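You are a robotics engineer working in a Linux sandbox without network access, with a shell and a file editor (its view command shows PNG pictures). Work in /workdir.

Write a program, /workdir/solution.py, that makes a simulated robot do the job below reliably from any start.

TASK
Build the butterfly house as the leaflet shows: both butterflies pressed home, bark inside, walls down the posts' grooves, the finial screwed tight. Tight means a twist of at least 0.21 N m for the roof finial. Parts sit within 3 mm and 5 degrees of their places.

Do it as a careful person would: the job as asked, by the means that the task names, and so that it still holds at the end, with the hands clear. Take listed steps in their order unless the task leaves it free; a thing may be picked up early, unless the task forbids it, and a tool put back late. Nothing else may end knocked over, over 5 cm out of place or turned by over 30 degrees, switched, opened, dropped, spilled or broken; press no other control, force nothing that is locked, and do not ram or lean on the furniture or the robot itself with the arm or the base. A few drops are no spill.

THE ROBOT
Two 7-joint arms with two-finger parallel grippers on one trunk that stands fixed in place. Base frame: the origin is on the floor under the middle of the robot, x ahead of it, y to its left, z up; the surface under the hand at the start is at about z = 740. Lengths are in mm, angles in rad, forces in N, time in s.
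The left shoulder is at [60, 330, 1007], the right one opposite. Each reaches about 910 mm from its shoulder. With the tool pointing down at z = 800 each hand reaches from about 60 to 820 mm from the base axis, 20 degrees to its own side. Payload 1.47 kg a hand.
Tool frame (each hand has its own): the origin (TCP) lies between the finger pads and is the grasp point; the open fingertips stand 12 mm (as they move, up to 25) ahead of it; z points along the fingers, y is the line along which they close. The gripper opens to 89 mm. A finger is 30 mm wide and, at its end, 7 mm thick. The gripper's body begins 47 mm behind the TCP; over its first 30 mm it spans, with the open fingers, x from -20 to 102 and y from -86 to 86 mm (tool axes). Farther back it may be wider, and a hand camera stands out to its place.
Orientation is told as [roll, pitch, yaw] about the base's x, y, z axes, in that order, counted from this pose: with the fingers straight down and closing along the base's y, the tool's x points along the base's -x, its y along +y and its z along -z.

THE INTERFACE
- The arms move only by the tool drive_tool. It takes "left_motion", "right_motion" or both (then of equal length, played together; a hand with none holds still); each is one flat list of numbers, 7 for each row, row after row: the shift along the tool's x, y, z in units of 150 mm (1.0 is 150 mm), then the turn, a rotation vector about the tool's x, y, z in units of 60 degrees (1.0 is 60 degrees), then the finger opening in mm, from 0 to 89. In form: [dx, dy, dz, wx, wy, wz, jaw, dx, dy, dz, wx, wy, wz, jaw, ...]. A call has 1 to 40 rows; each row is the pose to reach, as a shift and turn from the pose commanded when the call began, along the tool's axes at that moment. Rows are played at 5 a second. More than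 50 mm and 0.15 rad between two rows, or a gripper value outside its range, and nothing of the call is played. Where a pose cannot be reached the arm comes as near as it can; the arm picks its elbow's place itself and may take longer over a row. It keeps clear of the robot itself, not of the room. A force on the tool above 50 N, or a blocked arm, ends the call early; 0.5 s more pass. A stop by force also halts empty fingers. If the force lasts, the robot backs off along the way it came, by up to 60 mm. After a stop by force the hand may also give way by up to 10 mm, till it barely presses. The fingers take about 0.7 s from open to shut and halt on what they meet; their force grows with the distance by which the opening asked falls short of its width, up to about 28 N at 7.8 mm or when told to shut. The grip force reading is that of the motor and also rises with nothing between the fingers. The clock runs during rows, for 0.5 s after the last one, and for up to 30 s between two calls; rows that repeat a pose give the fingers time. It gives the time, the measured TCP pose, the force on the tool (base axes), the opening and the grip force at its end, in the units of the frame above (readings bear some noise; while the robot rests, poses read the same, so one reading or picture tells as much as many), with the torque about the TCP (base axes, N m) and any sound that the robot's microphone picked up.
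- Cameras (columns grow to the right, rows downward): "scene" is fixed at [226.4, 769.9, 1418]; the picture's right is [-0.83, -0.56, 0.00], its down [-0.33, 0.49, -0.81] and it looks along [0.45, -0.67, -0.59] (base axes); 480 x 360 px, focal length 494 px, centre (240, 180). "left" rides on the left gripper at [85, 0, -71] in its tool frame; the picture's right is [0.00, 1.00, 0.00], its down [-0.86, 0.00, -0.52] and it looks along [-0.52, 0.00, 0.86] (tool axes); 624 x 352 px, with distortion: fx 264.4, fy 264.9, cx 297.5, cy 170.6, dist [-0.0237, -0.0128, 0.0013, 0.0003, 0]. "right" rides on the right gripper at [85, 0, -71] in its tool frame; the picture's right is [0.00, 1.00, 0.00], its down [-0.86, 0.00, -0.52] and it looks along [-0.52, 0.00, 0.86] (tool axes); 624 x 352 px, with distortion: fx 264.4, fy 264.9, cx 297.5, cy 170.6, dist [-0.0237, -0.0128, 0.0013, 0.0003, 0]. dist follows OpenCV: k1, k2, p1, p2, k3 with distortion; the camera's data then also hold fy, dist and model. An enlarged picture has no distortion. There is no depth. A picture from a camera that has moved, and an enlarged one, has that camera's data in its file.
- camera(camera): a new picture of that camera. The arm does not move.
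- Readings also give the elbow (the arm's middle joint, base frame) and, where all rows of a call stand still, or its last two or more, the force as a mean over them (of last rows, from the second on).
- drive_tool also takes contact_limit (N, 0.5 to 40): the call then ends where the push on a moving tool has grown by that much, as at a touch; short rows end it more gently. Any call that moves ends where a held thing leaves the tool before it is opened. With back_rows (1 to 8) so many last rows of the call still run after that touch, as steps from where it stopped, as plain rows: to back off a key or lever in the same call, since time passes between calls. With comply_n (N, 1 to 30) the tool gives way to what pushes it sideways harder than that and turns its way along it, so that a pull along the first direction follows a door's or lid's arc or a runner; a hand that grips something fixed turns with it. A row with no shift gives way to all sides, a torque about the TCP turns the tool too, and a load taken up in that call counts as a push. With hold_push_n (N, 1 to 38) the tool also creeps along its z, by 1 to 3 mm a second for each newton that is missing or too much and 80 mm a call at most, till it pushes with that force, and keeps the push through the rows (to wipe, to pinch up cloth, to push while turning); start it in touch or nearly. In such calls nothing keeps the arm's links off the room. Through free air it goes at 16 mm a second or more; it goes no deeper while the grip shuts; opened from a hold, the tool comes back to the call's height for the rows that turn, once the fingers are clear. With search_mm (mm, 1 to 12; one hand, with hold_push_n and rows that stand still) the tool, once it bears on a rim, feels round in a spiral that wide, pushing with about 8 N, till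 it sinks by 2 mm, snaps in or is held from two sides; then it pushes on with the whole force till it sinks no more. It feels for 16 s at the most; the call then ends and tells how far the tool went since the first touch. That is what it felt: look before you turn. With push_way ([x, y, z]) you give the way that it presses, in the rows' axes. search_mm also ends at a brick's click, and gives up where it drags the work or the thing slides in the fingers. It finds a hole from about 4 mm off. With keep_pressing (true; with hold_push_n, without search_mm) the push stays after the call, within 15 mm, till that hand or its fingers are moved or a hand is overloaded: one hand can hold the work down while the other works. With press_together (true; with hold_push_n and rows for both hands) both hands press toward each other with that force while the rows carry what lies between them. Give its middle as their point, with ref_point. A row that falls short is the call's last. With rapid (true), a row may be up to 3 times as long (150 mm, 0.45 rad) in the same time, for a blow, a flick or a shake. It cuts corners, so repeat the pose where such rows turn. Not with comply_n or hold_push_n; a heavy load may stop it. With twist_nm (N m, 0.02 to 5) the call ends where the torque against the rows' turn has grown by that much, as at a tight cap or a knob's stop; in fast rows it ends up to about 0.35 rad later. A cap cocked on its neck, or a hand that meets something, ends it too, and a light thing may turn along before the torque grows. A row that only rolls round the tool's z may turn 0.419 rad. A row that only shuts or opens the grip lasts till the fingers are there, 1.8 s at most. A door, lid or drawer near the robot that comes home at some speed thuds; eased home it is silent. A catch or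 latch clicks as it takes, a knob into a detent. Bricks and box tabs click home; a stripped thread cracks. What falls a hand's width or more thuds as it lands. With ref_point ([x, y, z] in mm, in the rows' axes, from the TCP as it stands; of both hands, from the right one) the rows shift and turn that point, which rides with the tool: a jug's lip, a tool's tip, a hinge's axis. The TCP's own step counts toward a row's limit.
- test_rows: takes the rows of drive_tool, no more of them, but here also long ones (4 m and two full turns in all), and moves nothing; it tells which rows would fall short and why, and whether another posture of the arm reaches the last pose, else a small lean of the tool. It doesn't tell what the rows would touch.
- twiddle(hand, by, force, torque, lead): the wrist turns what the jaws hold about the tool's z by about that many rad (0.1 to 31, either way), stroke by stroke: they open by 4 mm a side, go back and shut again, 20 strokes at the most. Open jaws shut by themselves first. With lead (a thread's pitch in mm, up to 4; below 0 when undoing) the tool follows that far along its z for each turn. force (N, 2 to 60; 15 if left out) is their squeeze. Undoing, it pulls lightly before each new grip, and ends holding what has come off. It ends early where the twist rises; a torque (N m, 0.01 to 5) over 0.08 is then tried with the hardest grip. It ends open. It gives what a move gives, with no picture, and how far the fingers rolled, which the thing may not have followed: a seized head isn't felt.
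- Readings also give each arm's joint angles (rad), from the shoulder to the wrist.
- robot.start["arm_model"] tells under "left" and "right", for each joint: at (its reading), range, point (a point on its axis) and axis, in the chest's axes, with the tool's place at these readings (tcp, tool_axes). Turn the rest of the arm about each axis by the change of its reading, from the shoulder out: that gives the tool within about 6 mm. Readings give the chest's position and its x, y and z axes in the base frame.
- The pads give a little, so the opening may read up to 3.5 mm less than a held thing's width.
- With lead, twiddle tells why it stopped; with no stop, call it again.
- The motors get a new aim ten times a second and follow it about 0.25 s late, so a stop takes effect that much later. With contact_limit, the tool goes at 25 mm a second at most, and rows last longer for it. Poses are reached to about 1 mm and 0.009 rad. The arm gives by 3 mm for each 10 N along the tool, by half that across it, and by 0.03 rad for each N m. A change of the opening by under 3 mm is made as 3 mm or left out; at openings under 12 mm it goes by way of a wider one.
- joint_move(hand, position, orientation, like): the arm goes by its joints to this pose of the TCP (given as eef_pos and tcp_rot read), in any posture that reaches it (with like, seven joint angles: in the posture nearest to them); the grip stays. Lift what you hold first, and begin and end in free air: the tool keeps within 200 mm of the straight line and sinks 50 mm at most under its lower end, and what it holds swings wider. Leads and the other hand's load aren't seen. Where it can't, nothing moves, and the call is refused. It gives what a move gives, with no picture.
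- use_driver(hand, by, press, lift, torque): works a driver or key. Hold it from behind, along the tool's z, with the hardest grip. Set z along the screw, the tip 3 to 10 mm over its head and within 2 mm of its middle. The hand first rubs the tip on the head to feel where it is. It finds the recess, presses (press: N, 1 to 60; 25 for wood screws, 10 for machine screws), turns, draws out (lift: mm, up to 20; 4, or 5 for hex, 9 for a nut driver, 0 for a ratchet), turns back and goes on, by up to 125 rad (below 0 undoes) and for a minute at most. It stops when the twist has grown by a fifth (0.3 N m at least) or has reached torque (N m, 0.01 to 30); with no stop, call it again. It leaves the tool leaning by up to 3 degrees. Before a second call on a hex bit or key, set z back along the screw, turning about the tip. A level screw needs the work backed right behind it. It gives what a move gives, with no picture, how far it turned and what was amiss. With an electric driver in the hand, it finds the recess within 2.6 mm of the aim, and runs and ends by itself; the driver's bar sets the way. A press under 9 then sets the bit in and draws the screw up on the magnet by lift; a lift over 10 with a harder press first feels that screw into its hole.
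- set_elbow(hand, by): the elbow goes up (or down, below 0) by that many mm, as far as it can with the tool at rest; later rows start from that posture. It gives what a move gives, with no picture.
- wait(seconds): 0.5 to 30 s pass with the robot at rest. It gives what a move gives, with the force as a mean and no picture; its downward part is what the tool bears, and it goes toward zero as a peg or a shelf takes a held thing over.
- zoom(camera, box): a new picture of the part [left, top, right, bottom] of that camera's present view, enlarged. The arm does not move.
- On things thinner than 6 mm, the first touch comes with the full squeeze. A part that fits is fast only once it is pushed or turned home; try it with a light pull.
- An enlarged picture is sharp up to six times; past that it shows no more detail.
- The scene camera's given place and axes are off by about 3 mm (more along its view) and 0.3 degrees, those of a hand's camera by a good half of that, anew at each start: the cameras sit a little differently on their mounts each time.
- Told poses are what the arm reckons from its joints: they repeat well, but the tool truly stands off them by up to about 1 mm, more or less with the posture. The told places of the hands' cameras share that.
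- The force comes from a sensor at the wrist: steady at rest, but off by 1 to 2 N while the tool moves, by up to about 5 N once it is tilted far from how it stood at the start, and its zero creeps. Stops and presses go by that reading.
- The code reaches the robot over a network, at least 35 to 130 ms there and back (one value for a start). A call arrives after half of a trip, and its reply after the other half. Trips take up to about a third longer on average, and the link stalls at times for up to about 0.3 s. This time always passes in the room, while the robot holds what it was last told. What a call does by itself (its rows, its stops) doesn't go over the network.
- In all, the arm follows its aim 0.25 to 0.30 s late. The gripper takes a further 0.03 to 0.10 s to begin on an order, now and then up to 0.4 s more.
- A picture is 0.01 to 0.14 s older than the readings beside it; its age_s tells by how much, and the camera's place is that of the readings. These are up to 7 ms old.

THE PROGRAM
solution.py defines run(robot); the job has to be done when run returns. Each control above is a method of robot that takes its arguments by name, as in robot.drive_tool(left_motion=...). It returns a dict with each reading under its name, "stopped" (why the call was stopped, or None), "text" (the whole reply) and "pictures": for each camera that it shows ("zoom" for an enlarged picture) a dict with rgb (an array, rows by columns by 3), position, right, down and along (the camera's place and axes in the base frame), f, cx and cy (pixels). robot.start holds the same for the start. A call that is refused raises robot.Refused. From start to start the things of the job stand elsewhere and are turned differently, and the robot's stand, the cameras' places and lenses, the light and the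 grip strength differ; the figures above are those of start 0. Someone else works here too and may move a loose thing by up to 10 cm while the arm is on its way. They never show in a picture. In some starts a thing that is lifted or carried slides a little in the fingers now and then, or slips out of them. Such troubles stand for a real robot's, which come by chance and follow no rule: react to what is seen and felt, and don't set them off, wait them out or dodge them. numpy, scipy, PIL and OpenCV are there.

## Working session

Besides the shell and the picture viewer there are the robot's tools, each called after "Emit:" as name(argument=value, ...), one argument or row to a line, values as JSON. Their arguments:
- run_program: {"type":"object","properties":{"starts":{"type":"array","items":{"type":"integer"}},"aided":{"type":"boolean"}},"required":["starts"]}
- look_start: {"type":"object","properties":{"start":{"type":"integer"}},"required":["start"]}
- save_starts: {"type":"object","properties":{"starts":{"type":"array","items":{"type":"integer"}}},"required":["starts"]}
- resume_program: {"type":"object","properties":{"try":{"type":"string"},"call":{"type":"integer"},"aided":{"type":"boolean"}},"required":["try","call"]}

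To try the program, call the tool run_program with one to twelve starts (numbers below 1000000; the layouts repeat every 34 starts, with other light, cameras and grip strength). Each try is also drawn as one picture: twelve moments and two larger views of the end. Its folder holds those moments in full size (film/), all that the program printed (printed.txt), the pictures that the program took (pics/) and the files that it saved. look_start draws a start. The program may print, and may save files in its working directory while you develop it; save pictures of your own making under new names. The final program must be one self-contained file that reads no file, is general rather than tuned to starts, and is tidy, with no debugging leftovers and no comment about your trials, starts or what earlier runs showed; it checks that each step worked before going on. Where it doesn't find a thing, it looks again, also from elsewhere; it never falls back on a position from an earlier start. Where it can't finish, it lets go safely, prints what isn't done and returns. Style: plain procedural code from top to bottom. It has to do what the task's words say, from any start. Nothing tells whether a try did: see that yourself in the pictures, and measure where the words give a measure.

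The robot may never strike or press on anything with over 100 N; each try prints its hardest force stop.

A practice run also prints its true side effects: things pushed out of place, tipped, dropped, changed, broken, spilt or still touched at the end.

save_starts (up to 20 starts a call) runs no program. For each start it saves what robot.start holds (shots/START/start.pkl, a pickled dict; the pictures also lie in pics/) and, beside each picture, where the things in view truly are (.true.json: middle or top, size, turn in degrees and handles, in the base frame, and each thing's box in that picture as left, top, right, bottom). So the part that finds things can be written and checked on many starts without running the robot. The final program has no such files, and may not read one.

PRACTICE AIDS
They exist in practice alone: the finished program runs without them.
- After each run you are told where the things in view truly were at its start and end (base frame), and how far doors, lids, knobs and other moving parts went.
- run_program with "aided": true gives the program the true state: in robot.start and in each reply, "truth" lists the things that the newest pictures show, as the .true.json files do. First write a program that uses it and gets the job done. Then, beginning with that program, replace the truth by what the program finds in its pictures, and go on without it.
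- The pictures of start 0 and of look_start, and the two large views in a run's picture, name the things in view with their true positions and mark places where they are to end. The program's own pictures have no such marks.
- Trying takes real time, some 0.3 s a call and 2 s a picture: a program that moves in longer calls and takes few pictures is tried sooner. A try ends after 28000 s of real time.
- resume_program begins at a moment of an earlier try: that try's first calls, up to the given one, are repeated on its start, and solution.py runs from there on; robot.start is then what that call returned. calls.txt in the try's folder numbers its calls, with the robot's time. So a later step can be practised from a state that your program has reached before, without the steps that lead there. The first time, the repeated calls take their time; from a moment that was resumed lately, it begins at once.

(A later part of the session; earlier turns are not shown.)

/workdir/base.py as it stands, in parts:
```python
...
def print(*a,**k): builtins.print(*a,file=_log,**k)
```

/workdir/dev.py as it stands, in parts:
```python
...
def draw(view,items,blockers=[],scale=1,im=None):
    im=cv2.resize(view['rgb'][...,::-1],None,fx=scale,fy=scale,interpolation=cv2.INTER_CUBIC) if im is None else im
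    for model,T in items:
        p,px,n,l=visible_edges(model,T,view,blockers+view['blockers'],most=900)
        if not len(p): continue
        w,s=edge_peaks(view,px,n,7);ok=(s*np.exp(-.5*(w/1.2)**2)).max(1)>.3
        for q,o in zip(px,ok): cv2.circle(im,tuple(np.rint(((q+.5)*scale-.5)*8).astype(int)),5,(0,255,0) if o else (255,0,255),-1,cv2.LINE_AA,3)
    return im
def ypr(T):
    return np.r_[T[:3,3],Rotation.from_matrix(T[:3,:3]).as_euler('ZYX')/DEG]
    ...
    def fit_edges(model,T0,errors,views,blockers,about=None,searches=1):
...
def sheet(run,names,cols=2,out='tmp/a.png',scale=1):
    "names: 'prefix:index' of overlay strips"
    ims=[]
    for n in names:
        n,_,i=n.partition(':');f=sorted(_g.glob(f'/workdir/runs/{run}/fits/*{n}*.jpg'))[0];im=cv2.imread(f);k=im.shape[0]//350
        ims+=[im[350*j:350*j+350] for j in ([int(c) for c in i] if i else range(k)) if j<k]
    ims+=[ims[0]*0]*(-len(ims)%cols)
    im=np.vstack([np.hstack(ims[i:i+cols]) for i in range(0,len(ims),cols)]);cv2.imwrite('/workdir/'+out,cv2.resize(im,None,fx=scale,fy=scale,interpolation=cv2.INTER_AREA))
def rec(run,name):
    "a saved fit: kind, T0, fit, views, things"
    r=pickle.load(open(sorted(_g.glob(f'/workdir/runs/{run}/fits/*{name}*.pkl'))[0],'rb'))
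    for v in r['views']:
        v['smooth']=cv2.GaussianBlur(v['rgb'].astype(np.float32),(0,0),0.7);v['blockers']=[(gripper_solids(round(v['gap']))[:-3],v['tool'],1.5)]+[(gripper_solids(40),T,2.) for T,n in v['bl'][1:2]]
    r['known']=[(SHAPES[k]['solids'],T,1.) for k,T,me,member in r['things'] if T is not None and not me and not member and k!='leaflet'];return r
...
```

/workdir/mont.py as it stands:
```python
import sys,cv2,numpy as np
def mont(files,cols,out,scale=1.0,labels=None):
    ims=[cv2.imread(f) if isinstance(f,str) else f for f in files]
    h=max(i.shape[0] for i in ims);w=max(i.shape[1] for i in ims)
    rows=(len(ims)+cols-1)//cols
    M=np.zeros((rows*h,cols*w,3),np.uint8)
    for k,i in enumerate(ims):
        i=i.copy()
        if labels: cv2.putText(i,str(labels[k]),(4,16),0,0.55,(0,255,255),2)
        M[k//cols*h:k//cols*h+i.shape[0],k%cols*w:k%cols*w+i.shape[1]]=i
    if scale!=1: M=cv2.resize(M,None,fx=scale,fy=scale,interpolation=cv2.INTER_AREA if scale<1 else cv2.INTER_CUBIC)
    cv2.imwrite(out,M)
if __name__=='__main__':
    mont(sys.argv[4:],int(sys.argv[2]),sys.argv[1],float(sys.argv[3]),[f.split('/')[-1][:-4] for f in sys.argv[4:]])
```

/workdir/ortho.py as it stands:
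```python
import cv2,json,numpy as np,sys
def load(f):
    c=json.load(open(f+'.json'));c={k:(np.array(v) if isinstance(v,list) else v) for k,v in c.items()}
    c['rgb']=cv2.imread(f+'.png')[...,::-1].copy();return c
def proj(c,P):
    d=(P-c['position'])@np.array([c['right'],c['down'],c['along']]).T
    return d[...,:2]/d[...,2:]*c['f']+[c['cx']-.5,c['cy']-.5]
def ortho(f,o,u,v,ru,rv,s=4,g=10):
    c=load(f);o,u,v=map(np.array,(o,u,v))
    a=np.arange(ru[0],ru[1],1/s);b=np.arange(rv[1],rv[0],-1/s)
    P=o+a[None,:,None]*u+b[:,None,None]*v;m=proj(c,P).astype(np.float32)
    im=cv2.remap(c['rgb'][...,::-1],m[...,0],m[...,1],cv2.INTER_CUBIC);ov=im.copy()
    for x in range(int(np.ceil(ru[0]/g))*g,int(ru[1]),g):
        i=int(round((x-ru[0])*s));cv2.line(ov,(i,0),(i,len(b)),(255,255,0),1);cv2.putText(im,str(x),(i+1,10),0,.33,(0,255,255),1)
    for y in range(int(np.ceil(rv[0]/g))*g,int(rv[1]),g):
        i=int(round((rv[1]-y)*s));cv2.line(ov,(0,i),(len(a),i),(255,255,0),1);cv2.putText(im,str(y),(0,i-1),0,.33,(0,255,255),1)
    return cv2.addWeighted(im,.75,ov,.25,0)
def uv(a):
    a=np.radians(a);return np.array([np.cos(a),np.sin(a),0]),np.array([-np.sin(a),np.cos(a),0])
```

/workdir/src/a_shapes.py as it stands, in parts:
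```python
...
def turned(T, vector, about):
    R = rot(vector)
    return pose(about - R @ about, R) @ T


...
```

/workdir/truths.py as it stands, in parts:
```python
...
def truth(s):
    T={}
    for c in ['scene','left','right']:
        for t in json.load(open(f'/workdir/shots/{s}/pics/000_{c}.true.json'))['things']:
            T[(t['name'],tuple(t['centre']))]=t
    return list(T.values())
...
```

```bash
cd /workdir && cat dev.py mock.py smoke.py solution.py truths.py show.sh seg.sh t8.py t14.py
```

```text
import sys,os,json,time
sys.path.insert(0,'/workdir')
import glob as _g
for _f in sorted(_g.glob('/workdir/src/*.py')): exec(compile(open(_f).read(),_f,'exec'))
from ortho import load as load_pic
from mont import mont
np.set_printoptions(precision=2,suppress=True,linewidth=170)
def V(f,corr=(0,0,0)):
    c=load_pic(f);return make_view(c,tuple(np.round(c['position']/3)),corr)
def draw(view,items,blockers=[],scale=1,im=None):
    im=cv2.resize(view['rgb'][...,::-1],None,fx=scale,fy=scale,interpolation=cv2.INTER_CUBIC) if im is None else im
    for model,T in items:
        p,px,n,l=visible_edges(model,T,view,blockers+view['blockers'],most=900)
        if not len(p): continue
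        w,s=edge_peaks(view,px,n,7);ok=(s*np.exp(-.5*(w/1.2)**2)).max(1)>.3
        for q,o in zip(px,ok): cv2.circle(im,tuple(np.rint(((q+.5)*scale-.5)*8).astype(int)),5,(0,255,0) if o else (255,0,255),-1,cv2.LINE_AA,3)
    return im
def ypr(T):
    return np.r_[T[:3,3],Rotation.from_matrix(T[:3,:3]).as_euler('ZYX')/DEG]
import pickle
SURV=[0,4,5,6,9,17,22,27,32]
def survey_data(s):
    vs,tr=pickle.load(open(f'/workdir/runs/011_start{s}/views.pkl','rb'))
    for v in vs:
        v['smooth']=cv2.GaussianBlur(v['rgb'].astype(np.float32),(0,0),0.7);v['blockers']=[(gripper_solids(round(v['gap']))[:-3],v['tool'],1.5)]
    return vs,tr
def remount(v,corr):
    C=shifted(inv(v['from base']),inv(v['from base'])[:3,:3]@corr);return dict(v,eye=C[:3,3],**{'from base':inv(C)})
KIND={'butterfly house floor':'floor','grooved corner post':'post','plain back wall':'back wall','one-slot side wall':'side wall','three-slot front wall':'front wall','bark strip':'bark','butterfly house roof':'roof','copper nectar cup':'cup','roof finial':'finial','orange stem butterfly':'orange butterfly','blue stem butterfly':'blue butterfly'}
def true_pose(t):
    k=KIND[t['name']];c=np.array(t['centre'])
    mid={'floor':(0,-33,122),'post':(0,0,80.5),'bark':(0,0,62.5),'roof':(0,0,34.5),'cup':(0,0,14),'finial':(0,0,20)}.get(k,(0,0,74.5) if 'wall' in k else (0,2,29.5))
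    R=rot(Z*(t['yaw']+(90 if k=='bark' else 0))*DEG)
    if 'butterfly' in k or t['tilt']>30: R=R@rot(X*t['tilt']*DEG)
    T=pose(c,R)@pose(-np.array(mid))
    if k in('floor','roof','cup') and t['tilt']==0 and abs(T[2,3]-740)<1.1: T[2,3]=740
    return k,T
@functools.cache
def tiles_of(s):
    vs,tr=survey_data(s);o={}
    for h in HANDS:
        c=mount_error([v for v in vs if v['hand']==h and v['tag']=='cal'][0])
        o[h]=[remount(v,c) for v in vs if v['hand']==h and v['tag'] in('full','tile','cal')]
    return o,[true_pose(t) for t in tr]
def ortho_m(views,T,ru,rv,s=3,g=10):
    a=np.arange(ru[0],ru[1],1/s);b=np.arange(rv[1],rv[0],-1/s)
    P=at(T,np.stack(np.broadcast_arrays(a[None],b[:,None],0.),-1));im=np.zeros(P.shape[:2]+(3,),np.uint8)
    for v in sorted(views,key=lambda v:v['f']):
        px=project(v,P)[0];ok=in_picture(v,px);im[ok]=cv2.remap(v['rgb'][...,::-1],px.astype(np.float32),None,cv2.INTER_CUBIC)[ok]
    ov=im.copy()
    for x in range(int(np.ceil(ru[0]/g))*g,int(ru[1]),g):
        i=int(round((x-ru[0])*s));cv2.line(ov,(i,0),(i,len(b)),(255,255,0),1)
        if x%(2*g)==0: cv2.putText(im,str(x),(i+1,10),0,.33,(0,0,255),1)
    for y in range(int(np.ceil(rv[0]/g))*g,int(rv[1]),g):
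        i=int(round((rv[1]-y)*s));cv2.line(ov,(0,i),(len(a),i),(255,255,0),1);cv2.putText(im,str(y),(0,i-1),0,.33,(0,0,255),1)
    return cv2.addWeighted(im,.75,ov,.25,0)
def true_racks(tr):
    W=[T for k,T in tr if 'wall' in k];P=[T for k,T in tr if k=='post'];B=sorted([T for k,T in tr if k=='bark'],key=lambda T:-T[1,3]);o={}
    F=[T for k,T in tr if k=='front wall'][0];Bk=[T for k,T in tr if k=='back wall'][0];d=(Bk-F)[:3,3]
    c=np.mean([T[:3,3] for T in W],0);o['wall rack']=yawed(np.arctan2(d[1],d[0])/DEG-np.arctan2(100,-104)/DEG,(*c[:2],740))
    P=sorted(P,key=lambda T:T[1,3]);d=(P[-1]-P[0])[:3,3];c=np.mean([T[:3,3] for T in P],0);o['post rack']=yawed(np.arctan2(d[1],d[0])/DEG,(*c[:2],740))
    d=(B[1]-B[0])[:3,3];o['bark rack']=yawed(np.arctan2(d[1],d[0])/DEG,(*B[0][:2,3],740))@pose((91,0,0))
    return o
ALL=("leaflet","floor","wall rack","bark rack","post rack","roof","side wall","side wall","back wall","front wall","post","post","post","post","bark","bark","orange butterfly","blue butterfly","cup","finial")
def versus(thing,tr):
    "distance of the middle and angle to the nearest true pose"
    k=thing['kind'];c=[T for j,T in tr if j==k]
    if not c or thing['pose'] is None: return (0,0)
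    m=SHAPES[k]['middle'];T=thing['pose'];U=min(c,key=lambda U:norm(at(U,m)-at(T,m)))
    n={'roof':4,'cup':72,'bark':2,'post rack':2,'wall rack':2}.get(k,2 if 'wall' in k else 1)
    return norm(at(U,m)-at(T,m)),(min(apart(U,T@yawed(360*i/n))[1] for i in range(n)) if k!='finial' else abs(np.arccos(T[2,2])-np.arccos(U[2,2]))/DEG)
def world(tr):
    "things from a truth list"
    NOW['things']=[];tr=[true_pose(t) for t in tr if t['name'] in KIND];R={}
    for k,T in true_racks(tr).items(): R[k]=add_thing(k);R[k]['pose']=T@pose((0,2.5,0)) if k=='wall rack' else T
    add_thing('leaflet')['pose']=pose((885,-123,740))
    for k,T in tr:
        t=add_thing(k);seat_in(t,R.get('wall rack' if k in WALLS else k+' rack'),T)
LOGF=[None]
def log(*a):
    if LOGF[0] is None: LOGF[0]=open('log.txt','w')
    print('%6.1f'%NOW['read']['t'],*a,file=LOGF[0],flush=True)
def start_no(): return int(os.path.basename(os.getcwd()).split('start')[1]) if 'start' in os.getcwd() else int(os.environ.get('START',0))
def status(h):
    r=NOW['read'];return f"{h[0]} at {ypr(tool(h))[:3].round(1)} gap {r[h+'_finger_gap']} f {r[h+'_ft_force']} m {r[h+'_moment']}"
STD=('t','text','pictures','truth','stopped','chest position','chest axes')
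TRUTH={};COUNT=[0]
def spy(pictures=True):
    "log calls and fits; save overlays"
    g=globals();_order=g['order'];_fit=g['fit_edges']
    def order(control,**a):
        r=_order(control,**a);COUNT[0]+=1
        if r.get('truth'): TRUTH['now']=r['truth']
        if control!='zoom':
            h=a.get('hand') or ('left' if 'left_motion' in a else 'right' if 'right_motion' in a else TRUTH.get('hand','left'));TRUTH['hand']=h
            ex={k:v for k,v in r.items() if k not in STD and not k.startswith(('left_','right_','stopped')) and 'joints allow' not in k}
            log('#%d'%COUNT[0],control[:5],{k:v for k,v in a.items() if 'motion' not in k and k not in('hand','position','orientation','like','push_way')} or '',status(h),(r.get('stopped') or '').split(':')[-1][:45],ex or '')
        return r
    def fit_edges(model,T0,errors,views,blockers,about=None,searches=1):
        f=_fit(model,T0,errors,views,blockers,about,searches);who=sys._getframe(1);name=who.f_code.co_name
        if name in('refit','refit_held','check','side_view'):
            th=who.f_locals.get('thing') or who.f_locals['base'];k=th['kind'];tr=[true_pose(t) for t in TRUTH.get('now',[]) if KIND.get(t['name'])==k];d=''
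            if tr:
                m=SHAPES[k]['middle'];U=min((T for _,T in tr),key=lambda U:norm(at(U,m)-at(f['pose'],m)));d='vs truth %s'%(at(f['pose'],m)-at(U,m)).round(1)
            n=COUNT[0];log('   FIT',name,k,'m%.2f'%f['match'],'len%d'%f['length'],'moved %.1f mm %.1f deg'%apart(T0,f['pose']),ypr(f['pose']).round(1),'err',error_at(f,f['pose'][:3,3]).round(2),d)
            if pictures:
                os.makedirs('fits',exist_ok=True)
                pickle.dump(dict(kind=k,T0=T0,fit=f,errors=errors,about=about,views=[{a:b for a,b in v.items() if a not in('smooth','shares','blockers')}|dict(bl=[(b[1],len(b[0])) for b in v['blockers']]) for v in views],things=[(t['kind'],t['pose'] if not t['held'] else tool(t['held'])@t['grip'],t is th,t['base'] is th) for t in NOW['things']]),open(f'fits/{n:04d}_{name}_{k.replace(" ","")}.pkl','wb'))
                cv2.imwrite(f'fits/{n:04d}_{name}_{k.replace(" ","")}.jpg',np.vstack([draw(v,[(model,f['pose'])],blockers) for v in views]),[1,85])
        return f
    g['order']=order;g['fit_edges']=fit_edges
def gauge():
    for h in HANDS:
        set_gap(h,89);e=mount_error(take_view(h,(130,200,470,352)));log('mount',h,e)
        if e is not None: NOW['mount'][h]=e

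def sheet(run,names,cols=2,out='tmp/a.png',scale=1):
    "names: 'prefix:index' of overlay strips"
    ims=[]
    for n in names:
        n,_,i=n.partition(':');f=sorted(_g.glob(f'/workdir/runs/{run}/fits/*{n}*.jpg'))[0];im=cv2.imread(f);k=im.shape[0]//350
        ims+=[im[350*j:350*j+350] for j in ([int(c) for c in i] if i else range(k)) if j<k]
    ims+=[ims[0]*0]*(-len(ims)%cols)
    im=np.vstack([np.hstack(ims[i:i+cols]) for i in range(0,len(ims),cols)]);cv2.imwrite('/workdir/'+out,cv2.resize(im,None,fx=scale,fy=scale,interpolation=cv2.INTER_AREA))
def rec(run,name):
    "a saved fit: kind, T0, fit, views, things"
    r=pickle.load(open(sorted(_g.glob(f'/workdir/runs/{run}/fits/*{name}*.pkl'))[0],'rb'))
    for v in r['views']:
        v['smooth']=cv2.GaussianBlur(v['rgb'].astype(np.float32),(0,0),0.7);v['blockers']=[(gripper_solids(round(v['gap']))[:-3],v['tool'],1.5)]+[(gripper_solids(40),T,2.) for T,n in v['bl'][1:2]]
    r['known']=[(SHAPES[k]['solids'],T,1.) for k,T,me,member in r['things'] if T is not None and not me and not member and k!='leaflet'];return r
def shrink(v,point,most=6):
    k=most/(v['f']/norm(point-v['eye']))
    if k>=1: return v
    w,h=int(624*k),int(350*k);k=w/624;rgb=cv2.resize(v['rgb'],None,fx=k,fy=k,interpolation=cv2.INTER_AREA)
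    return dict(v,rgb=rgb,smooth=cv2.GaussianBlur(rgb.astype(np.float32),(0,0),0.7),f=v['f']*k,centre=(v['centre']+.5)*k-.5)
def narrate():
    "log the main events"
    g=globals()
    def wrap(name,before=None,after=None):
        f=g[name]
        def w(*a,**k):
            if before: log(*before(*a))
            try: r=f(*a,**k)
            except Trouble as e:
                if name in('make_move','site_floor','recover'): log('TROUBLE',e)
                raise
            if after: log(*after(r,*a))
            return r
        g[name]=w
    for n in('make_move','site_floor','recover'): wrap(n)
    wrap('take',lambda t,w,x:('MOVE',t['kind'],w['hand'],w['grasp']['lean'],w['grasp']['width'],ypr(t['pose']).round()),lambda r,*a:('took',) if r else('NOTE not taken',))
    wrap('lower',None,lambda r,t,w,T:('LEFT',r,((tool(w['hand'])@t['grip'])-T)[:3,3].round(1),w['place']['base'] and w['place']['base']['kind'],'drop',w['drop']))
    wrap('let_go',None,lambda r,t,b,T:('SEAT',ypr(t['seat'] if b else t['pose']).round(1)) if t['pose'] is not None else('NOT SEEN',))
    wrap('rehearse',None,lambda r,f,T:('NOTE rehearse',ypr(T)[[0,1,3]].round(),r[0],[m[0]['kind'] for m in r[1]]))
    wrap('lose',lambda t:('NOTE lost',t['kind']))
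def truth_finder():
    "stand-in for the survey: poses from the aid"
    g=globals()
    def look_for_lost():
        lost=[t for t in NOW['things'] if t['pose'] is None and t['base'] is None and not t['held']]
        if not lost: return True
        if not hasattr(NOW['robot'],'camera'): raise SystemExit('lost')
        hands=[h for h in HANDS if not load(h)]
        for h in sorted(HANDS,key=lambda h:SIDE[h]*tool(h)[1,3]):
            if h in hands: set_gap(h,89);go_to(h,leaning((575,SIDE[h]*230,1150),0,28,180))
            else: park(h)
        vs=[take_view(h,(45,0,555,288)) for h in hands];order('camera',camera='scene')
        for t in lost:
            c=[x for x in TRUTH['now'] if KIND.get(x['name'])==t['kind'] and all(norm(at(o['pose'],SHAPES[o['kind']]['middle'])-x['centre'])>12 for o in things_of(t['kind']) if o['pose'] is not None)]
            log('NOTE truth',[{k:v for k,v in x.items() if k in('name','centre','yaw','tilt','size')} for x in c])
            if c:
                T=true_pose(c[0])[1];h=min(hands,key=lambda h:norm(tool(h)[:3,3]-T[:3,3]))
                f=identify(t['kind'],[T@yawed(a) for a in((0,90,180,270) if c[0]['tilt']>30 else(0,))],doubt(3,8,8,3),close_views(h,t['kind'],T),blockers(t));log('NOTE found',f['match'],ypr(f['pose']).round());set_pose(t,f['pose'])
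        return True
    g['look_for_lost']=look_for_lost
"kinematic stand-in for smoke tests"
import pickle,sys,runpy,os
import dev as D
import numpy as np
from scipy.spatial.transform import Rotation
class Robot:
    class Refused(Exception): pass
    def __init__(s,n=0):
        s.start=pickle.load(open(f'/workdir/shots/{n}/start.pkl','rb'));s.r=dict(s.start);s.q={h:np.array(s.start[h+'_joint angles']) for h in D.HANDS}
    def out(s,**k):
        for h in D.HANDS:
            T=D.forward(h,s.q[h])[7];s.r[h+'_eef_pos']=T[:3,3].tolist();s.r[h+'_tcp_rot']=Rotation.from_matrix(T[:3,:3]@D.DOWN).as_euler('xyz').tolist();s.r[h+'_joint angles']=s.q[h].tolist()
        return dict(s.r,**k)
    def joint_move(s,hand,position,orientation,like):
        s.r['t']+=.7+np.abs(s.q[hand]-like).max();s.q[hand]=np.array(like);return s.out()
    def twiddle(s,**k): return s.out(stopped='tight',text='')
    def wait(s,seconds):
        s.r['t']+=seconds;return s.out()
    def drive_tool(s,**k):
        for h in D.HANDS:
            if h+'_motion' in k:
                rows=np.reshape(k[h+'_motion'],(-1,7));T0=D.forward(h,s.q[h])[7];assert len(rows)<=40
                for r in rows:
                    s.q[h]=D.follow(h,s.q[h][None],T0@D.pose(r[:3]*150,D.rot(r[3:6]*60*D.DEG)))[0];s.r[h+'_finger_gap']=r[6] or D.NOW.get('w',0);s.r['t']+=.2
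                assert np.isfinite(s.q[h]).all()
        return s.out(**(dict(heard='snap') if k.get('hold_push_n',0)>15 else {}))
    def zoom(s,camera,box):
        T=D.forward(camera,s.q[camera])[7]@D.CAMERA;k=624/(box[2]-box[0])
        return s.out(pictures=dict(zoom=dict(rgb=np.full((350,624,3),128,np.uint8),position=T[:3,3],right=T[:3,0],down=T[:3,1],along=T[:3,2],f=264.4*k,cx=(297.5-box[0])*k,cy=(170.6-box[1])*k)))
class SurveyRobot(Robot):
    "zooms are made from the saved tiles (first station only)"
    def __init__(s,n):
        super().__init__(n);s.vs=D.survey_data(n)[0];s.zooms=0
        for h in D.HANDS: s.r[h+'_finger_gap']=[v for v in s.vs if v['hand']==h][0]['gap']
    def out(s,**k):
        r=super().out(**k)
        for h in D.HANDS:
            T=[v for v in s.vs if v['hand']==h][0]['tool']
            if D.norm(T[:3,3]-r[h+'_eef_pos'])<4: r[h+'_eef_pos']=T[:3,3].tolist();r[h+'_tcp_rot']=Rotation.from_matrix(T[:3,:3]@D.DOWN).as_euler('xyz').tolist()
        return r
    def zoom(s,camera,box):
        s.zooms+=1;vs=[v for v in s.vs if v['hand']==camera and v['tag']!='park'];C=D.inv(vs[0]['from base'])
        if D.norm(D.forward(camera,s.q[camera])[7][:3,3]-vs[0]['tool'][:3,3])>4: return super().zoom(camera,box)
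        if tuple(box)==(130,200,470,352):
            v=vs[-1];return s.out(pictures=dict(zoom=dict(rgb=v['rgb'],position=C[:3,3],right=C[:3,0],down=C[:3,1],along=C[:3,2],f=v['f'],cx=v['centre'][0]+.5,cy=v['centre'][1]+.5)))
        c=(np.reshape(box,(2,2))-(297.5,170.6))/264.4;u=c.copy()
        for _ in range(8): r2=(u**2).sum(1,keepdims=True);u=c/(1-.0237*r2-.0128*r2**2)
        f=min(624/(u[1,0]-u[0,0]),350/(u[1,1]-u[0,1]));cc=np.array([312,175])-u.mean(0)*f
        xy=(np.stack(np.meshgrid(np.arange(624)+.5,np.arange(350)+.5),-1)-cc)/f;im=np.zeros((350,624,3),np.uint8)
        for v in sorted(vs,key=lambda v:v['f']):
            px=xy*v['f']+v['centre'];ok=D.in_picture(v,px);src=v['rgb'] if v['f']<1.5*f else D.cv2.GaussianBlur(v['rgb'],(0,0),.6*v['f']/f)
            im[ok]=D.cv2.remap(src,px.astype(np.float32),None,D.cv2.INTER_CUBIC)[ok]
        return s.out(pictures=dict(zoom=dict(rgb=im,position=C[:3,3],right=C[:3,0],down=C[:3,1],along=C[:3,2],f=f,cx=cc[0],cy=cc[1])))
if __name__=='__main__':
    os.chdir('/workdir/tmp')
    for n in sys.argv[1:] or [0]: runpy.run_path('/workdir/solution.py')['run'](Robot(int(n)))
"runs solution.py against the kinematic stand-in with fits that always agree"
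import dev,mock,os,sys,runpy,numpy as np
dev.fit_edges=lambda m,T0,e,v,b,about=None,searches=1: dict(pose=T0,match=.9,errors=e,about=T0[:3,3],length=999)
dev.holds=lambda h,w: dev.NOW['gap'][h]==0
dev.draw=lambda *a,**k: np.zeros((4,4,3),np.uint8)
os.chdir('/workdir/tmp')
for n in sys.argv[1:] or ['0']:
    os.environ['START']=n;dev.LOGF[0]=open(f'smoke{n}.txt','w');runpy.run_path('/workdir/solution.py')['run'](mock.Robot(int(n)))
import sys; sys.path.insert(0,'/workdir')
import dev
from truths import truth
def run(robot):
    D=dev;D.begin(robot);D.spy();D.narrate();D.truth_finder();D.world(truth(D.start_no()%34));D.gauge()
    for h in D.HANDS: D.NOW['wood'][h]=D.np.array([190.,165,120])
    D.log('NOTE left open',[s[0] for s in D.build()])
    for h in D.HANDS: D.park(h)
import json,glob
def truth(s):
    T={}
    for c in ['scene','left','right']:
        for t in json.load(open(f'/workdir/shots/{s}/pics/000_{c}.true.json'))['things']:
            T[(t['name'],tuple(t['centre']))]=t
    return list(T.values())
if __name__=='__main__':
  names=['floor','roof','finial','cup','orange','blue','bark']
  for s in range(34):
    T=truth(s)
    o=f'{s:2d} '
    for n in names:
        for t in T:
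            if (n in t['name'] and not (n=='roof' and 'finial' in t['name'])): o+=f"{n[:3]}({t['centre'][0]:.0f},{t['centre'][1]:.0f},{t['yaw']:.0f}{'' if t['tilt']==0 else ',t%d'%t['tilt']}) "
    print(o)
  for s in range(34):
    T=truth(s)
    o=f'{s:2d} '
    for n in ['post','back','side','front']:
        for t in T:
            if (n in t['name']): o+=f"{n[:1]}({t['centre'][0]:.0f},{t['centre'][1]:.0f},{t['yaw']:.0f}{'' if t['tilt']==0 else ',t%d'%t['tilt']}) "
    print(o)
#!/bin/bash
# show.sh run  : the main events
grep -E "MOVE|PUSHED|TWIDDLE|LEFT|TROUBLE|NO ROUTE|NOT SEEN|SEAT|heard|NOTE" runs/$1/log.txt | sed -E "s/ f \[.*m \[[^]]*\]//" | cut -c1-${2:-130}
#!/bin/bash
sed -E 's/ m \[[^]]*\]//; s/the force on the tool changed by as much as/STOP/; s/\{.contact_limit.: ([0-9])\}/c\1/; s/ err \[[^]]*\]//; s/ +/ /g' runs/$1/log.txt | awk -v a=$2 -v b=$3 '$1>=a && $1<=b' | cut -c1-${4:-150}
"fit model dimensions"
import dev
from dev import *
def sets_for(kind):
    out=[]
    for s in SURV:
        vs,tr=tiles_of(s);R=true_racks(tr);al=tr+list(R.items())
        for k,T in al:
            if k!=kind: continue
            bl=[(SHAPES[j]['solids'],U,2.0) for j,U in al if U is not T and not(kind.endswith('rack') and (j==kind[:4] or kind[:4] in j))]
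            c=at(T,SHAPES[kind]['corners'])
            v=[v for h in HANDS for v in vs[h] if v['tag']=='tile' and in_picture(v,project(v,at(T,SHAPES[kind]['skin'][::20]))[0],5).mean()>.15]
            if v: out.append([T,v,bl])
    return out
def optimise(make,p,sets,first=doubt(3,.2,2,.6),steps=(1,.5,.25),errs=doubt(1.5,.15,.7,.5)):
    m=make(**p)
    for s in sets:
        f=fit_edges(m,s[0],first,s[1],s[2],searches=2);s[0]=f['pose'].copy();s.append(f['match'])
    print([round(s[-1],2) for s in sets]);med=np.median([s[-1] for s in sets]);sets=[s for s in sets if s[-1]>.8*med]
    def val(p):
        m=make(**p);F=[fit_edges(m,s[0],errs,s[1],s[2],searches=0) for s in sets];return sum(f['match']*f['length'] for f in F)/sum(f['length'] for f in F),F
    best,F=val(p)
    for st in steps:
        for k in p:
            for sg in (1,-1):
                ok=False
                while True:
                    q=dict(p);q[k]=round(q[k]+sg*st,2);v,G=val(q)
                    if v>best+.0007: best,p,F,ok=v,q,G,True
                    else: break
                if ok: break
            for s,f in zip(sets,F): s[0]=f['pose']
        best,F=val(p);print(round(best,3),p,'z',np.round([f['pose'][2,3] for f in F],1),flush=True)
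    return p,sets
if __name__=='__main__':
  w=sys.argv[1]
  if w=='bark':
    def make(L,W,H,b0,b1,s0,s1,r,zb):
        return merged([(rack_shape(L,W,H,[slot(x,0,11.5,41.5,(8,H)) for x in (b0,b1)]+[lathe([(6,r),(H,r)],centre=(x,0)) for x in (s0,s1)]),np.eye(4))]+[(SHAPES['bark'],yawed(90,(x,0,zb))) for x in (b0,b1)])
    optimise(make,dict(L=230,W=70,H=18,b0=-90,b1=-40,s0=18,s1=85,r=4.7,zb=8),sets_for('bark rack'))
  if w=='post':
    def make(L,W,H):
        return rack_shape(L,W,H,[])
    S=sets_for('post rack')
    for s in S: s[2]=s[2]+[(SHAPES['post']['solids'],s[0]@pose((x,0,9)),2.) for x in POST_SEATS]
    optimise(make,dict(L=200,W=56,H=20),S)
    S=sets_for('wall rack')
    for s in S: s[2]=s[2]+[(SHAPES['back wall']['solids'],s[0]@pose((x,y,6)),4.) for x,y in WALL_SEATS]
    p,S2=optimise(make,dict(L=210,W=140,H=20),S)
    for s in SURV:
        tr=tiles_of(s)[1];W=[T for k,T in tr if 'wall' in k]
        for x in S2:
            if norm(x[0][:3,3]-true_racks(tr)['wall rack'][:3,3])<6: print(s,[(inv(x[0])@T)[:3,3].round(1).tolist() for T in W],[round(ypr(inv(x[0])@T)[5],1) for T in W])
"re-run saved held fits"
from dev import *
for run in sys.argv[1:]:
  for f in sorted(_g.glob(f'runs/{run}/fits/*refit_held*.pkl')) if (_g:=dev._g if 0 else __import__('glob')) else 0:
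    r=rec(run,os.path.basename(f)[:-4]);k=r['kind']
    if k not in('bark','post'): continue
    U=r['views'][0]['tool'];axes=np.kron(np.eye(2),U[:3,:3]);o=[];t0=time.time()
    for w in(1,4):
        e=axes@np.diag([1.5*w,1,1.5*w,.7*DEG,2*w*DEG,1.5*DEG]);g=fit_edges(SHAPES[k],r['T0'],e,r['views'],r['known'],at(U,(0,0,14)),2);o.append('%.2f %s'%(g['match'],(g['pose']-r['fit']['pose'])[:3,3].round(1)))
    print(os.path.basename(f)[:4],k,len(r['views']),'old %.2f'%r['fit']['match'],*o,'%.1fs'%(time.time()-t0))
```

View /workdir/start0/pics/000_scene.png

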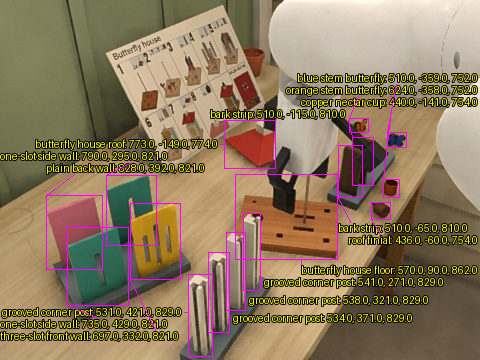

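```bash
cd /workdir && ls runs/016_start2/fits | grep -i bark | grep jpg; python3 -c "
from dev import *
sheet('016_start2',['0362_refit_held:012','0471_refit_held:012'])
"
```

```text
0095_refit_barkrack.jpg
0098_side_view_barkrack.jpg
0102_refit_barkrack.jpg
0103_side_view_barkrack.jpg
0186_refit_barkrack.jpg
0189_side_view_barkrack.jpg
0193_refit_barkrack.jpg
0194_side_view_barkrack.jpg
0251_refit_bark.jpg
0264_refit_held_bark.jpg
0270_refit_held_bark.jpg
0281_refit_bark.jpg
0287_refit_bark.jpg
0299_refit_held_bark.jpg
0305_refit_held_bark.jpg
0323_refit_barkrack.jpg
0324_refit_held_bark.jpg
0324_side_view_barkrack.jpg
0329_refit_barkrack.jpg
0330_refit_held_bark.jpg
0330_side_view_barkrack.jpg
0343_refit_bark.jpg
0348_refit_bark.jpg
0362_refit_held_bark.jpg
0369_refit_barkrack.jpg
0370_refit_held_bark.jpg
0370_side_view_barkrack.jpg
0375_refit_barkrack.jpg
0376_refit_held_bark.jpg
0376_side_view_barkrack.jpg
0385_refit_bark.jpg
0390_refit_bark.jpg
0404_refit_held_bark.jpg
0413_refit_barkrack.jpg
0414_refit_held_bark.jpg
0414_side_view_barkrack.jpg
0419_refit_barkrack.jpg
0420_refit_held_bark.jpg
0420_side_view_barkrack.jpg
0425_refit_barkrack.jpg
0426_refit_held_bark.jpg
0426_side_view_barkrack.jpg
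0435_refit_bark.jpg
0443_refit_bark.jpg
0455_refit_held_bark.jpg
0464_refit_barkrack.jpg
0465_refit_held_bark.jpg
0465_side_view_barkrack.jpg
0470_refit_barkrack.jpg
0471_refit_held_bark.jpg
0471_side_view_barkrack.jpg
0527_refit_barkrack.jpg
0528_refit_held_bark.jpg
0528_side_view_barkrack.jpg
0533_refit_barkrack.jpg
0534_refit_held_bark.jpg
0534_side_view_barkrack.jpg
0593_refit_barkrack.jpg
0594_refit_held_bark.jpg
0594_side_view_barkrack.jpg
0599_refit_barkrack.jpg
0600_refit_held_bark.jpg
0600_side_view_barkrack.jpg
0613_refit_bark.jpg
0632_refit_bark.jpg
0646_refit_held_bark.jpg
0655_refit_barkrack.jpg
0656_refit_held_bark.jpg
0656_side_view_barkrack.jpg
0661_refit_barkrack.jpg
0662_refit_held_bark.jpg
0662_side_view_barkrack.jpg
0675_refit_bark.jpg
0680_refit_bark.jpg
0694_refit_held_bark.jpg
0703_refit_barkrack.jpg
0704_refit_held_bark.jpg
0704_side_view_barkrack.jpg
0709_refit_barkrack.jpg
0710_refit_held_bark.jpg
0710_side_view_barkrack.jpg
0771_refit_barkrack.jpg
0772_refit_held_bark.jpg
0772_side_view_barkrack.jpg
0777_refit_barkrack.jpg
0778_refit_held_bark.jpg
0778_side_view_barkrack.jpg
0791_refit_bark.jpg
0796_refit_bark.jpg
0810_refit_held_bark.jpg
0817_refit_barkrack.jpg
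0818_refit_held_bark.jpg
0818_side_view_barkrack.jpg
0823_refit_barkrack.jpg
0824_refit_held_bark.jpg
0824_side_view_barkrack.jpg
0835_refit_bark.jpg
0840_refit_bark.jpg
0852_refit_held_bark.jpg
0860_refit_barkrack.jpg
0861_refit_held_bark.jpg
0861_side_view_barkrack.jpg
0866_refit_barkrack.jpg
0867_refit_held_bark.jpg
0867_side_view_barkrack.jpg
0876_refit_bark.jpg
0881_refit_bark.jpg
0896_refit_held_bark.jpg
```

View /workdir/tmp/a.png

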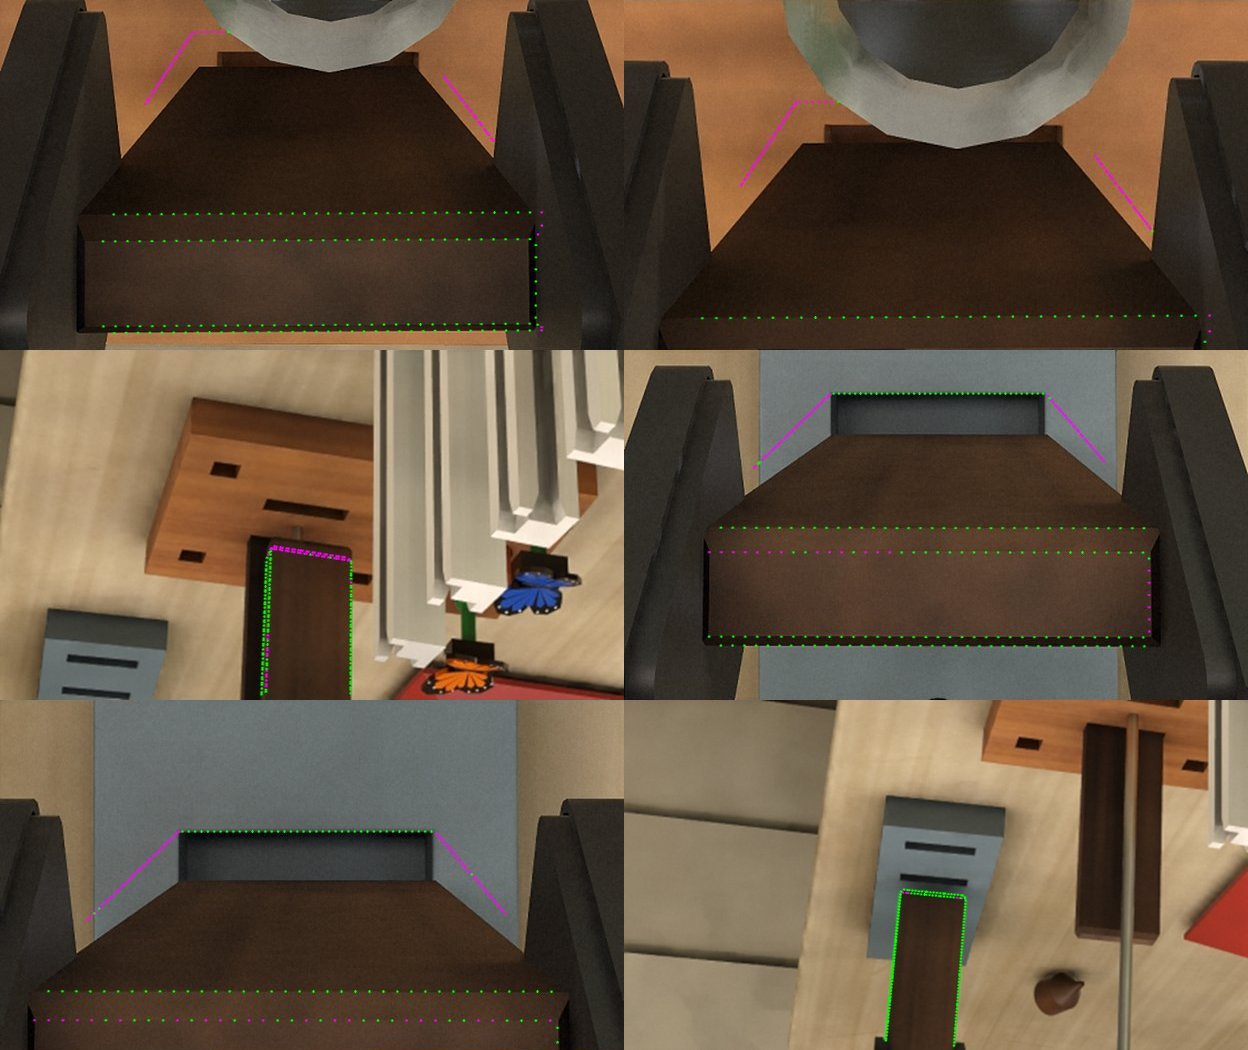

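```bash
cd /workdir && cat > t15.py <<'E'
from dev import *
from truths import truth
print([t for t in truth(2) if 'bark' in t['name']][0])
for name in ['0362_refit_held','0471_refit_held']:
    r=rec('016_start2',name);U=r['views'][0]['tool'];T=r['fit']['pose']
    print(name,ypr(inv(U)@r['T0']),ypr(inv(U)@T))
    top=at(T,(0,0,125))
    for a in np.arange(-4,4.1,.5):
        T1=turned(T,U[:3,1]*a*DEG,top)
        axes=np.kron(np.eye(2),U[:3,:3])
        e=axes@np.diag([1.5,1,1.5,.7*DEG,.5*DEG,1.5*DEG])
        f=fit_edges(SHAPES['bark'],T1,e,r['views'],r['known'],at(U,(0,0,14)),0)
        g=fit_edges(SHAPES['bark'],T1,e,r['views'][:2],r['known'],at(U,(0,0,14)),0)
        print(a,'%.2f %d'%(f['match'],f['length']),ypr(inv(U)@f['pose']),'| %.2f %d'%(g['match'],g['length']),ypr(inv(U)@g['pose']))
E
python3 t15.py
```

```text
{'name': 'bark strip', 'centre': [470.0, -274.0, 810.0], 'size': [10.0, 40.0, 125.0], 'yaw': -87.0, 'tilt': 0, 'foot_top_z': [748.0, 873.0], 'box': [284, 122, 295, 182]}
0362_refit_held [-64.49  -0.09 103.45  89.92  -0.13 144.68] [-58.25  -2.85 104.96  90.41  -0.71 149.83]
-4.0 0.53 3710 [-65.22  -3.12 100.71  90.51  -0.8  146.07] | 0.59 3102 [-65.15  -3.12 100.52  90.49  -0.79 146.03]
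-3.5 0.67 3612 [-64.5   -2.18 101.93  90.21  -0.52 146.73] | 0.63 3014 [-64.46  -2.4  101.1   90.24  -0.56 146.45]
-3.0 0.71 3577 [-64.67  -2.06 102.6   90.24  -0.51 146.89] | 0.73 2966 [-64.5   -2.14 102.35  90.23  -0.53 146.87]
-2.5 0.62 3565 [-63.35  -3.34 102.93  90.64  -0.93 147.45] | 0.71 2950 [-63.01  -3.66 102.81  90.71  -1.03 147.52]
-2.0 0.72 3525 [-61.91  -2.12 103.73  90.2   -0.51 148.2 ] | 0.74 2914 [-61.76  -2.92 103.55  90.47  -0.77 148.19]
-1.5 0.72 3526 [-61.91  -2.12 103.74  90.2   -0.51 148.21] | 0.73 2949 [-61.75  -2.99 103.55  90.49  -0.8  148.19]
-1.0 0.72 3494 [-59.76  -2.55 104.41  90.31  -0.63 149.15] | 0.76 2881 [-59.64  -2.56 104.46  90.32  -0.63 149.2 ]
-0.5 0.73 3472 [-58.98  -2.71 104.71  90.36  -0.67 149.51] | 0.76 2861 [-58.85  -2.53 104.76  90.3   -0.61 149.57]
0.0 0.73 3466 [-58.24  -2.87 104.96  90.41  -0.71 149.84] | 0.77 2855 [-58.08  -2.7  105.03  90.35  -0.65 149.91]
0.5 0.73 3469 [-57.5   -3.08 105.24  90.48  -0.78 150.18] | 0.77 2866 [-57.5   -3.07 105.23  90.48  -0.77 150.17]
1.0 0.73 3465 [-57.12  -3.12 105.34  90.49  -0.78 150.34] | 0.76 2849 [-56.87  -2.76 105.44  90.36  -0.66 150.46]
1.5 0.71 3489 [-56.4   -3.32 105.58  90.56  -0.84 150.66] | 0.75 2890 [-56.03  -2.9  105.72  90.4   -0.69 150.83]
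2.0 0.71 3467 [-55.88  -3.44 105.77  90.6   -0.87 150.9 ] | 0.74 2885 [-55.69  -3.24 105.82  90.53  -0.8  150.98]
2.5 0.71 3495 [-55.69  -3.43 105.84  90.59  -0.87 150.99] | 0.74 2911 [-55.43  -3.29 105.91  90.54  -0.81 151.1 ]
3.0 0.69 3483 [-55.22  -3.54 106.    90.63  -0.9  151.2 ] | 0.73 2910 [-55.25  -3.66 105.98  90.67  -0.94 151.19]
3.5 0.67 3499 [-54.32  -3.72 106.3   90.69  -0.95 151.61] | 0.71 2935 [-54.55  -4.08 106.23  90.83  -1.08 151.51]
4.0 0.64 3447 [-53.26  -3.92 106.89  90.74  -1.04 152.17] | 0.66 2854 [-53.03  -3.79 107.11  90.7   -1.   152.33]
0471_refit_held [-58.99   0.96 105.59  89.79   0.48 147.13] [-57.11   0.99 106.52  89.71   0.41 148.12]
-4.0 0.77 4278 [-64.05   1.22 102.78  89.81   0.41 144.56] | 0.61 3727 [-64.55   0.37 102.31  90.11   0.13 144.23]
-3.5 0.77 4279 [-64.13   1.23 102.89  89.79   0.42 144.56] | 0.76 3717 [-64.18   1.26 102.96  89.78   0.44 144.57]
-3.0 0.64 4300 [-63.03   1.08 103.69  89.85   0.38 145.19] | 0.64 3734 [-63.01  -0.4  103.67  90.35  -0.12 145.2 ]
-2.5 0.66 4313 [-61.96   0.99 104.32  89.87   0.34 145.76] | 0.62 3741 [-61.91   0.83 104.23  89.94   0.27 145.75]
-2.0 0.66 4329 [-60.98   0.97 104.82  89.87   0.31 146.26] | 0.63 3764 [-60.95   0.98 104.75  89.88   0.31 146.25]
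-1.5 0.69 4347 [-59.83   0.93 105.36  89.89   0.28 146.82] | 0.65 3767 [-59.88   1.42 105.32  89.72   0.44 146.79]
-1.0 0.69 4361 [-59.19   0.91 105.64  89.9    0.25 147.13] | 0.66 3785 [-59.23   1.15 105.65  89.82   0.34 147.12]
-0.5 0.72 4372 [-58.21   1.02 106.03  89.7    0.44 147.59] | 0.69 3797 [-58.28   1.34 106.11  89.58   0.56 147.59]
0.0 0.73 4407 [-57.11   0.99 106.52  89.71   0.41 148.12] | 0.71 3828 [-57.18   1.49 106.61  89.54   0.59 148.13]
0.5 0.73 4413 [-57.12   0.98 106.54  89.71   0.41 148.13] | 0.70 3837 [-57.18   0.85 106.63  89.76   0.38 148.14]
1.0 0.59 4419 [-55.69   0.96 107.39  89.73   0.41 148.9 ] | 0.55 3840 [-55.67   1.14 107.42  89.68   0.47 148.92]
1.5 0.56 4434 [-54.72   0.89 107.96  89.76   0.38 149.42] | 0.52 3859 [-54.67   0.89 107.87  89.77   0.37 149.41]
2.0 0.54 4464 [-53.82   0.83 108.63  89.78   0.37 149.95] | 0.50 3990 [-53.53   0.67 108.21  89.85   0.27 149.92]
2.5 0.51 4478 [-53.02   0.84 109.3   89.77   0.39 150.45] | 0.46 3886 [-53.11   1.23 109.52  89.63   0.55 150.49]
3.0 0.49 4484 [-52.16   0.77 109.9   89.8    0.37 150.95] | 0.44 3887 [-52.2    0.75 110.15  89.8    0.39 151.02]
3.5 0.47 4498 [-51.29   0.79 110.59  89.79   0.4  151.47] | 0.42 3891 [-51.11   1.03 110.71  89.71   0.48 151.58]
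4.0 0.48 4268 [-50.28   0.74 111.13  89.81   0.38 152.01] | 0.43 3666 [-50.16   0.67 111.22  90.     0.2  152.08]
```

```bash
cd /workdir && cat > t15.py <<'E'
from dev import *
ims=[]
for name,a in [('0362_refit_held',-3),('0471_refit_held',-3.5)]:
    r=rec('016_start2',name);U=r['views'][0]['tool'];T=r['fit']['pose']
    top=at(T,(0,0,125))
    T1=turned(T,U[:3,1]*a*DEG,top)
    axes=np.kron(np.eye(2),U[:3,:3])
    e=axes@np.diag([1.5,1,1.5,.7*DEG,.5*DEG,1.5*DEG])
    f=fit_edges(SHAPES['bark'],T1,e,r['views'],r['known'],at(U,(0,0,14)),0)
    ims.append(draw(r['views'][0],[(SHAPES['bark'],f['pose'])],r['known'],scale=2))
im=np.vstack(ims);cv2.imwrite('tmp/a.png',(255*(im/255.)**.6).astype(np.uint8))
E
python3 t15.py
```

```text
(no output)
```

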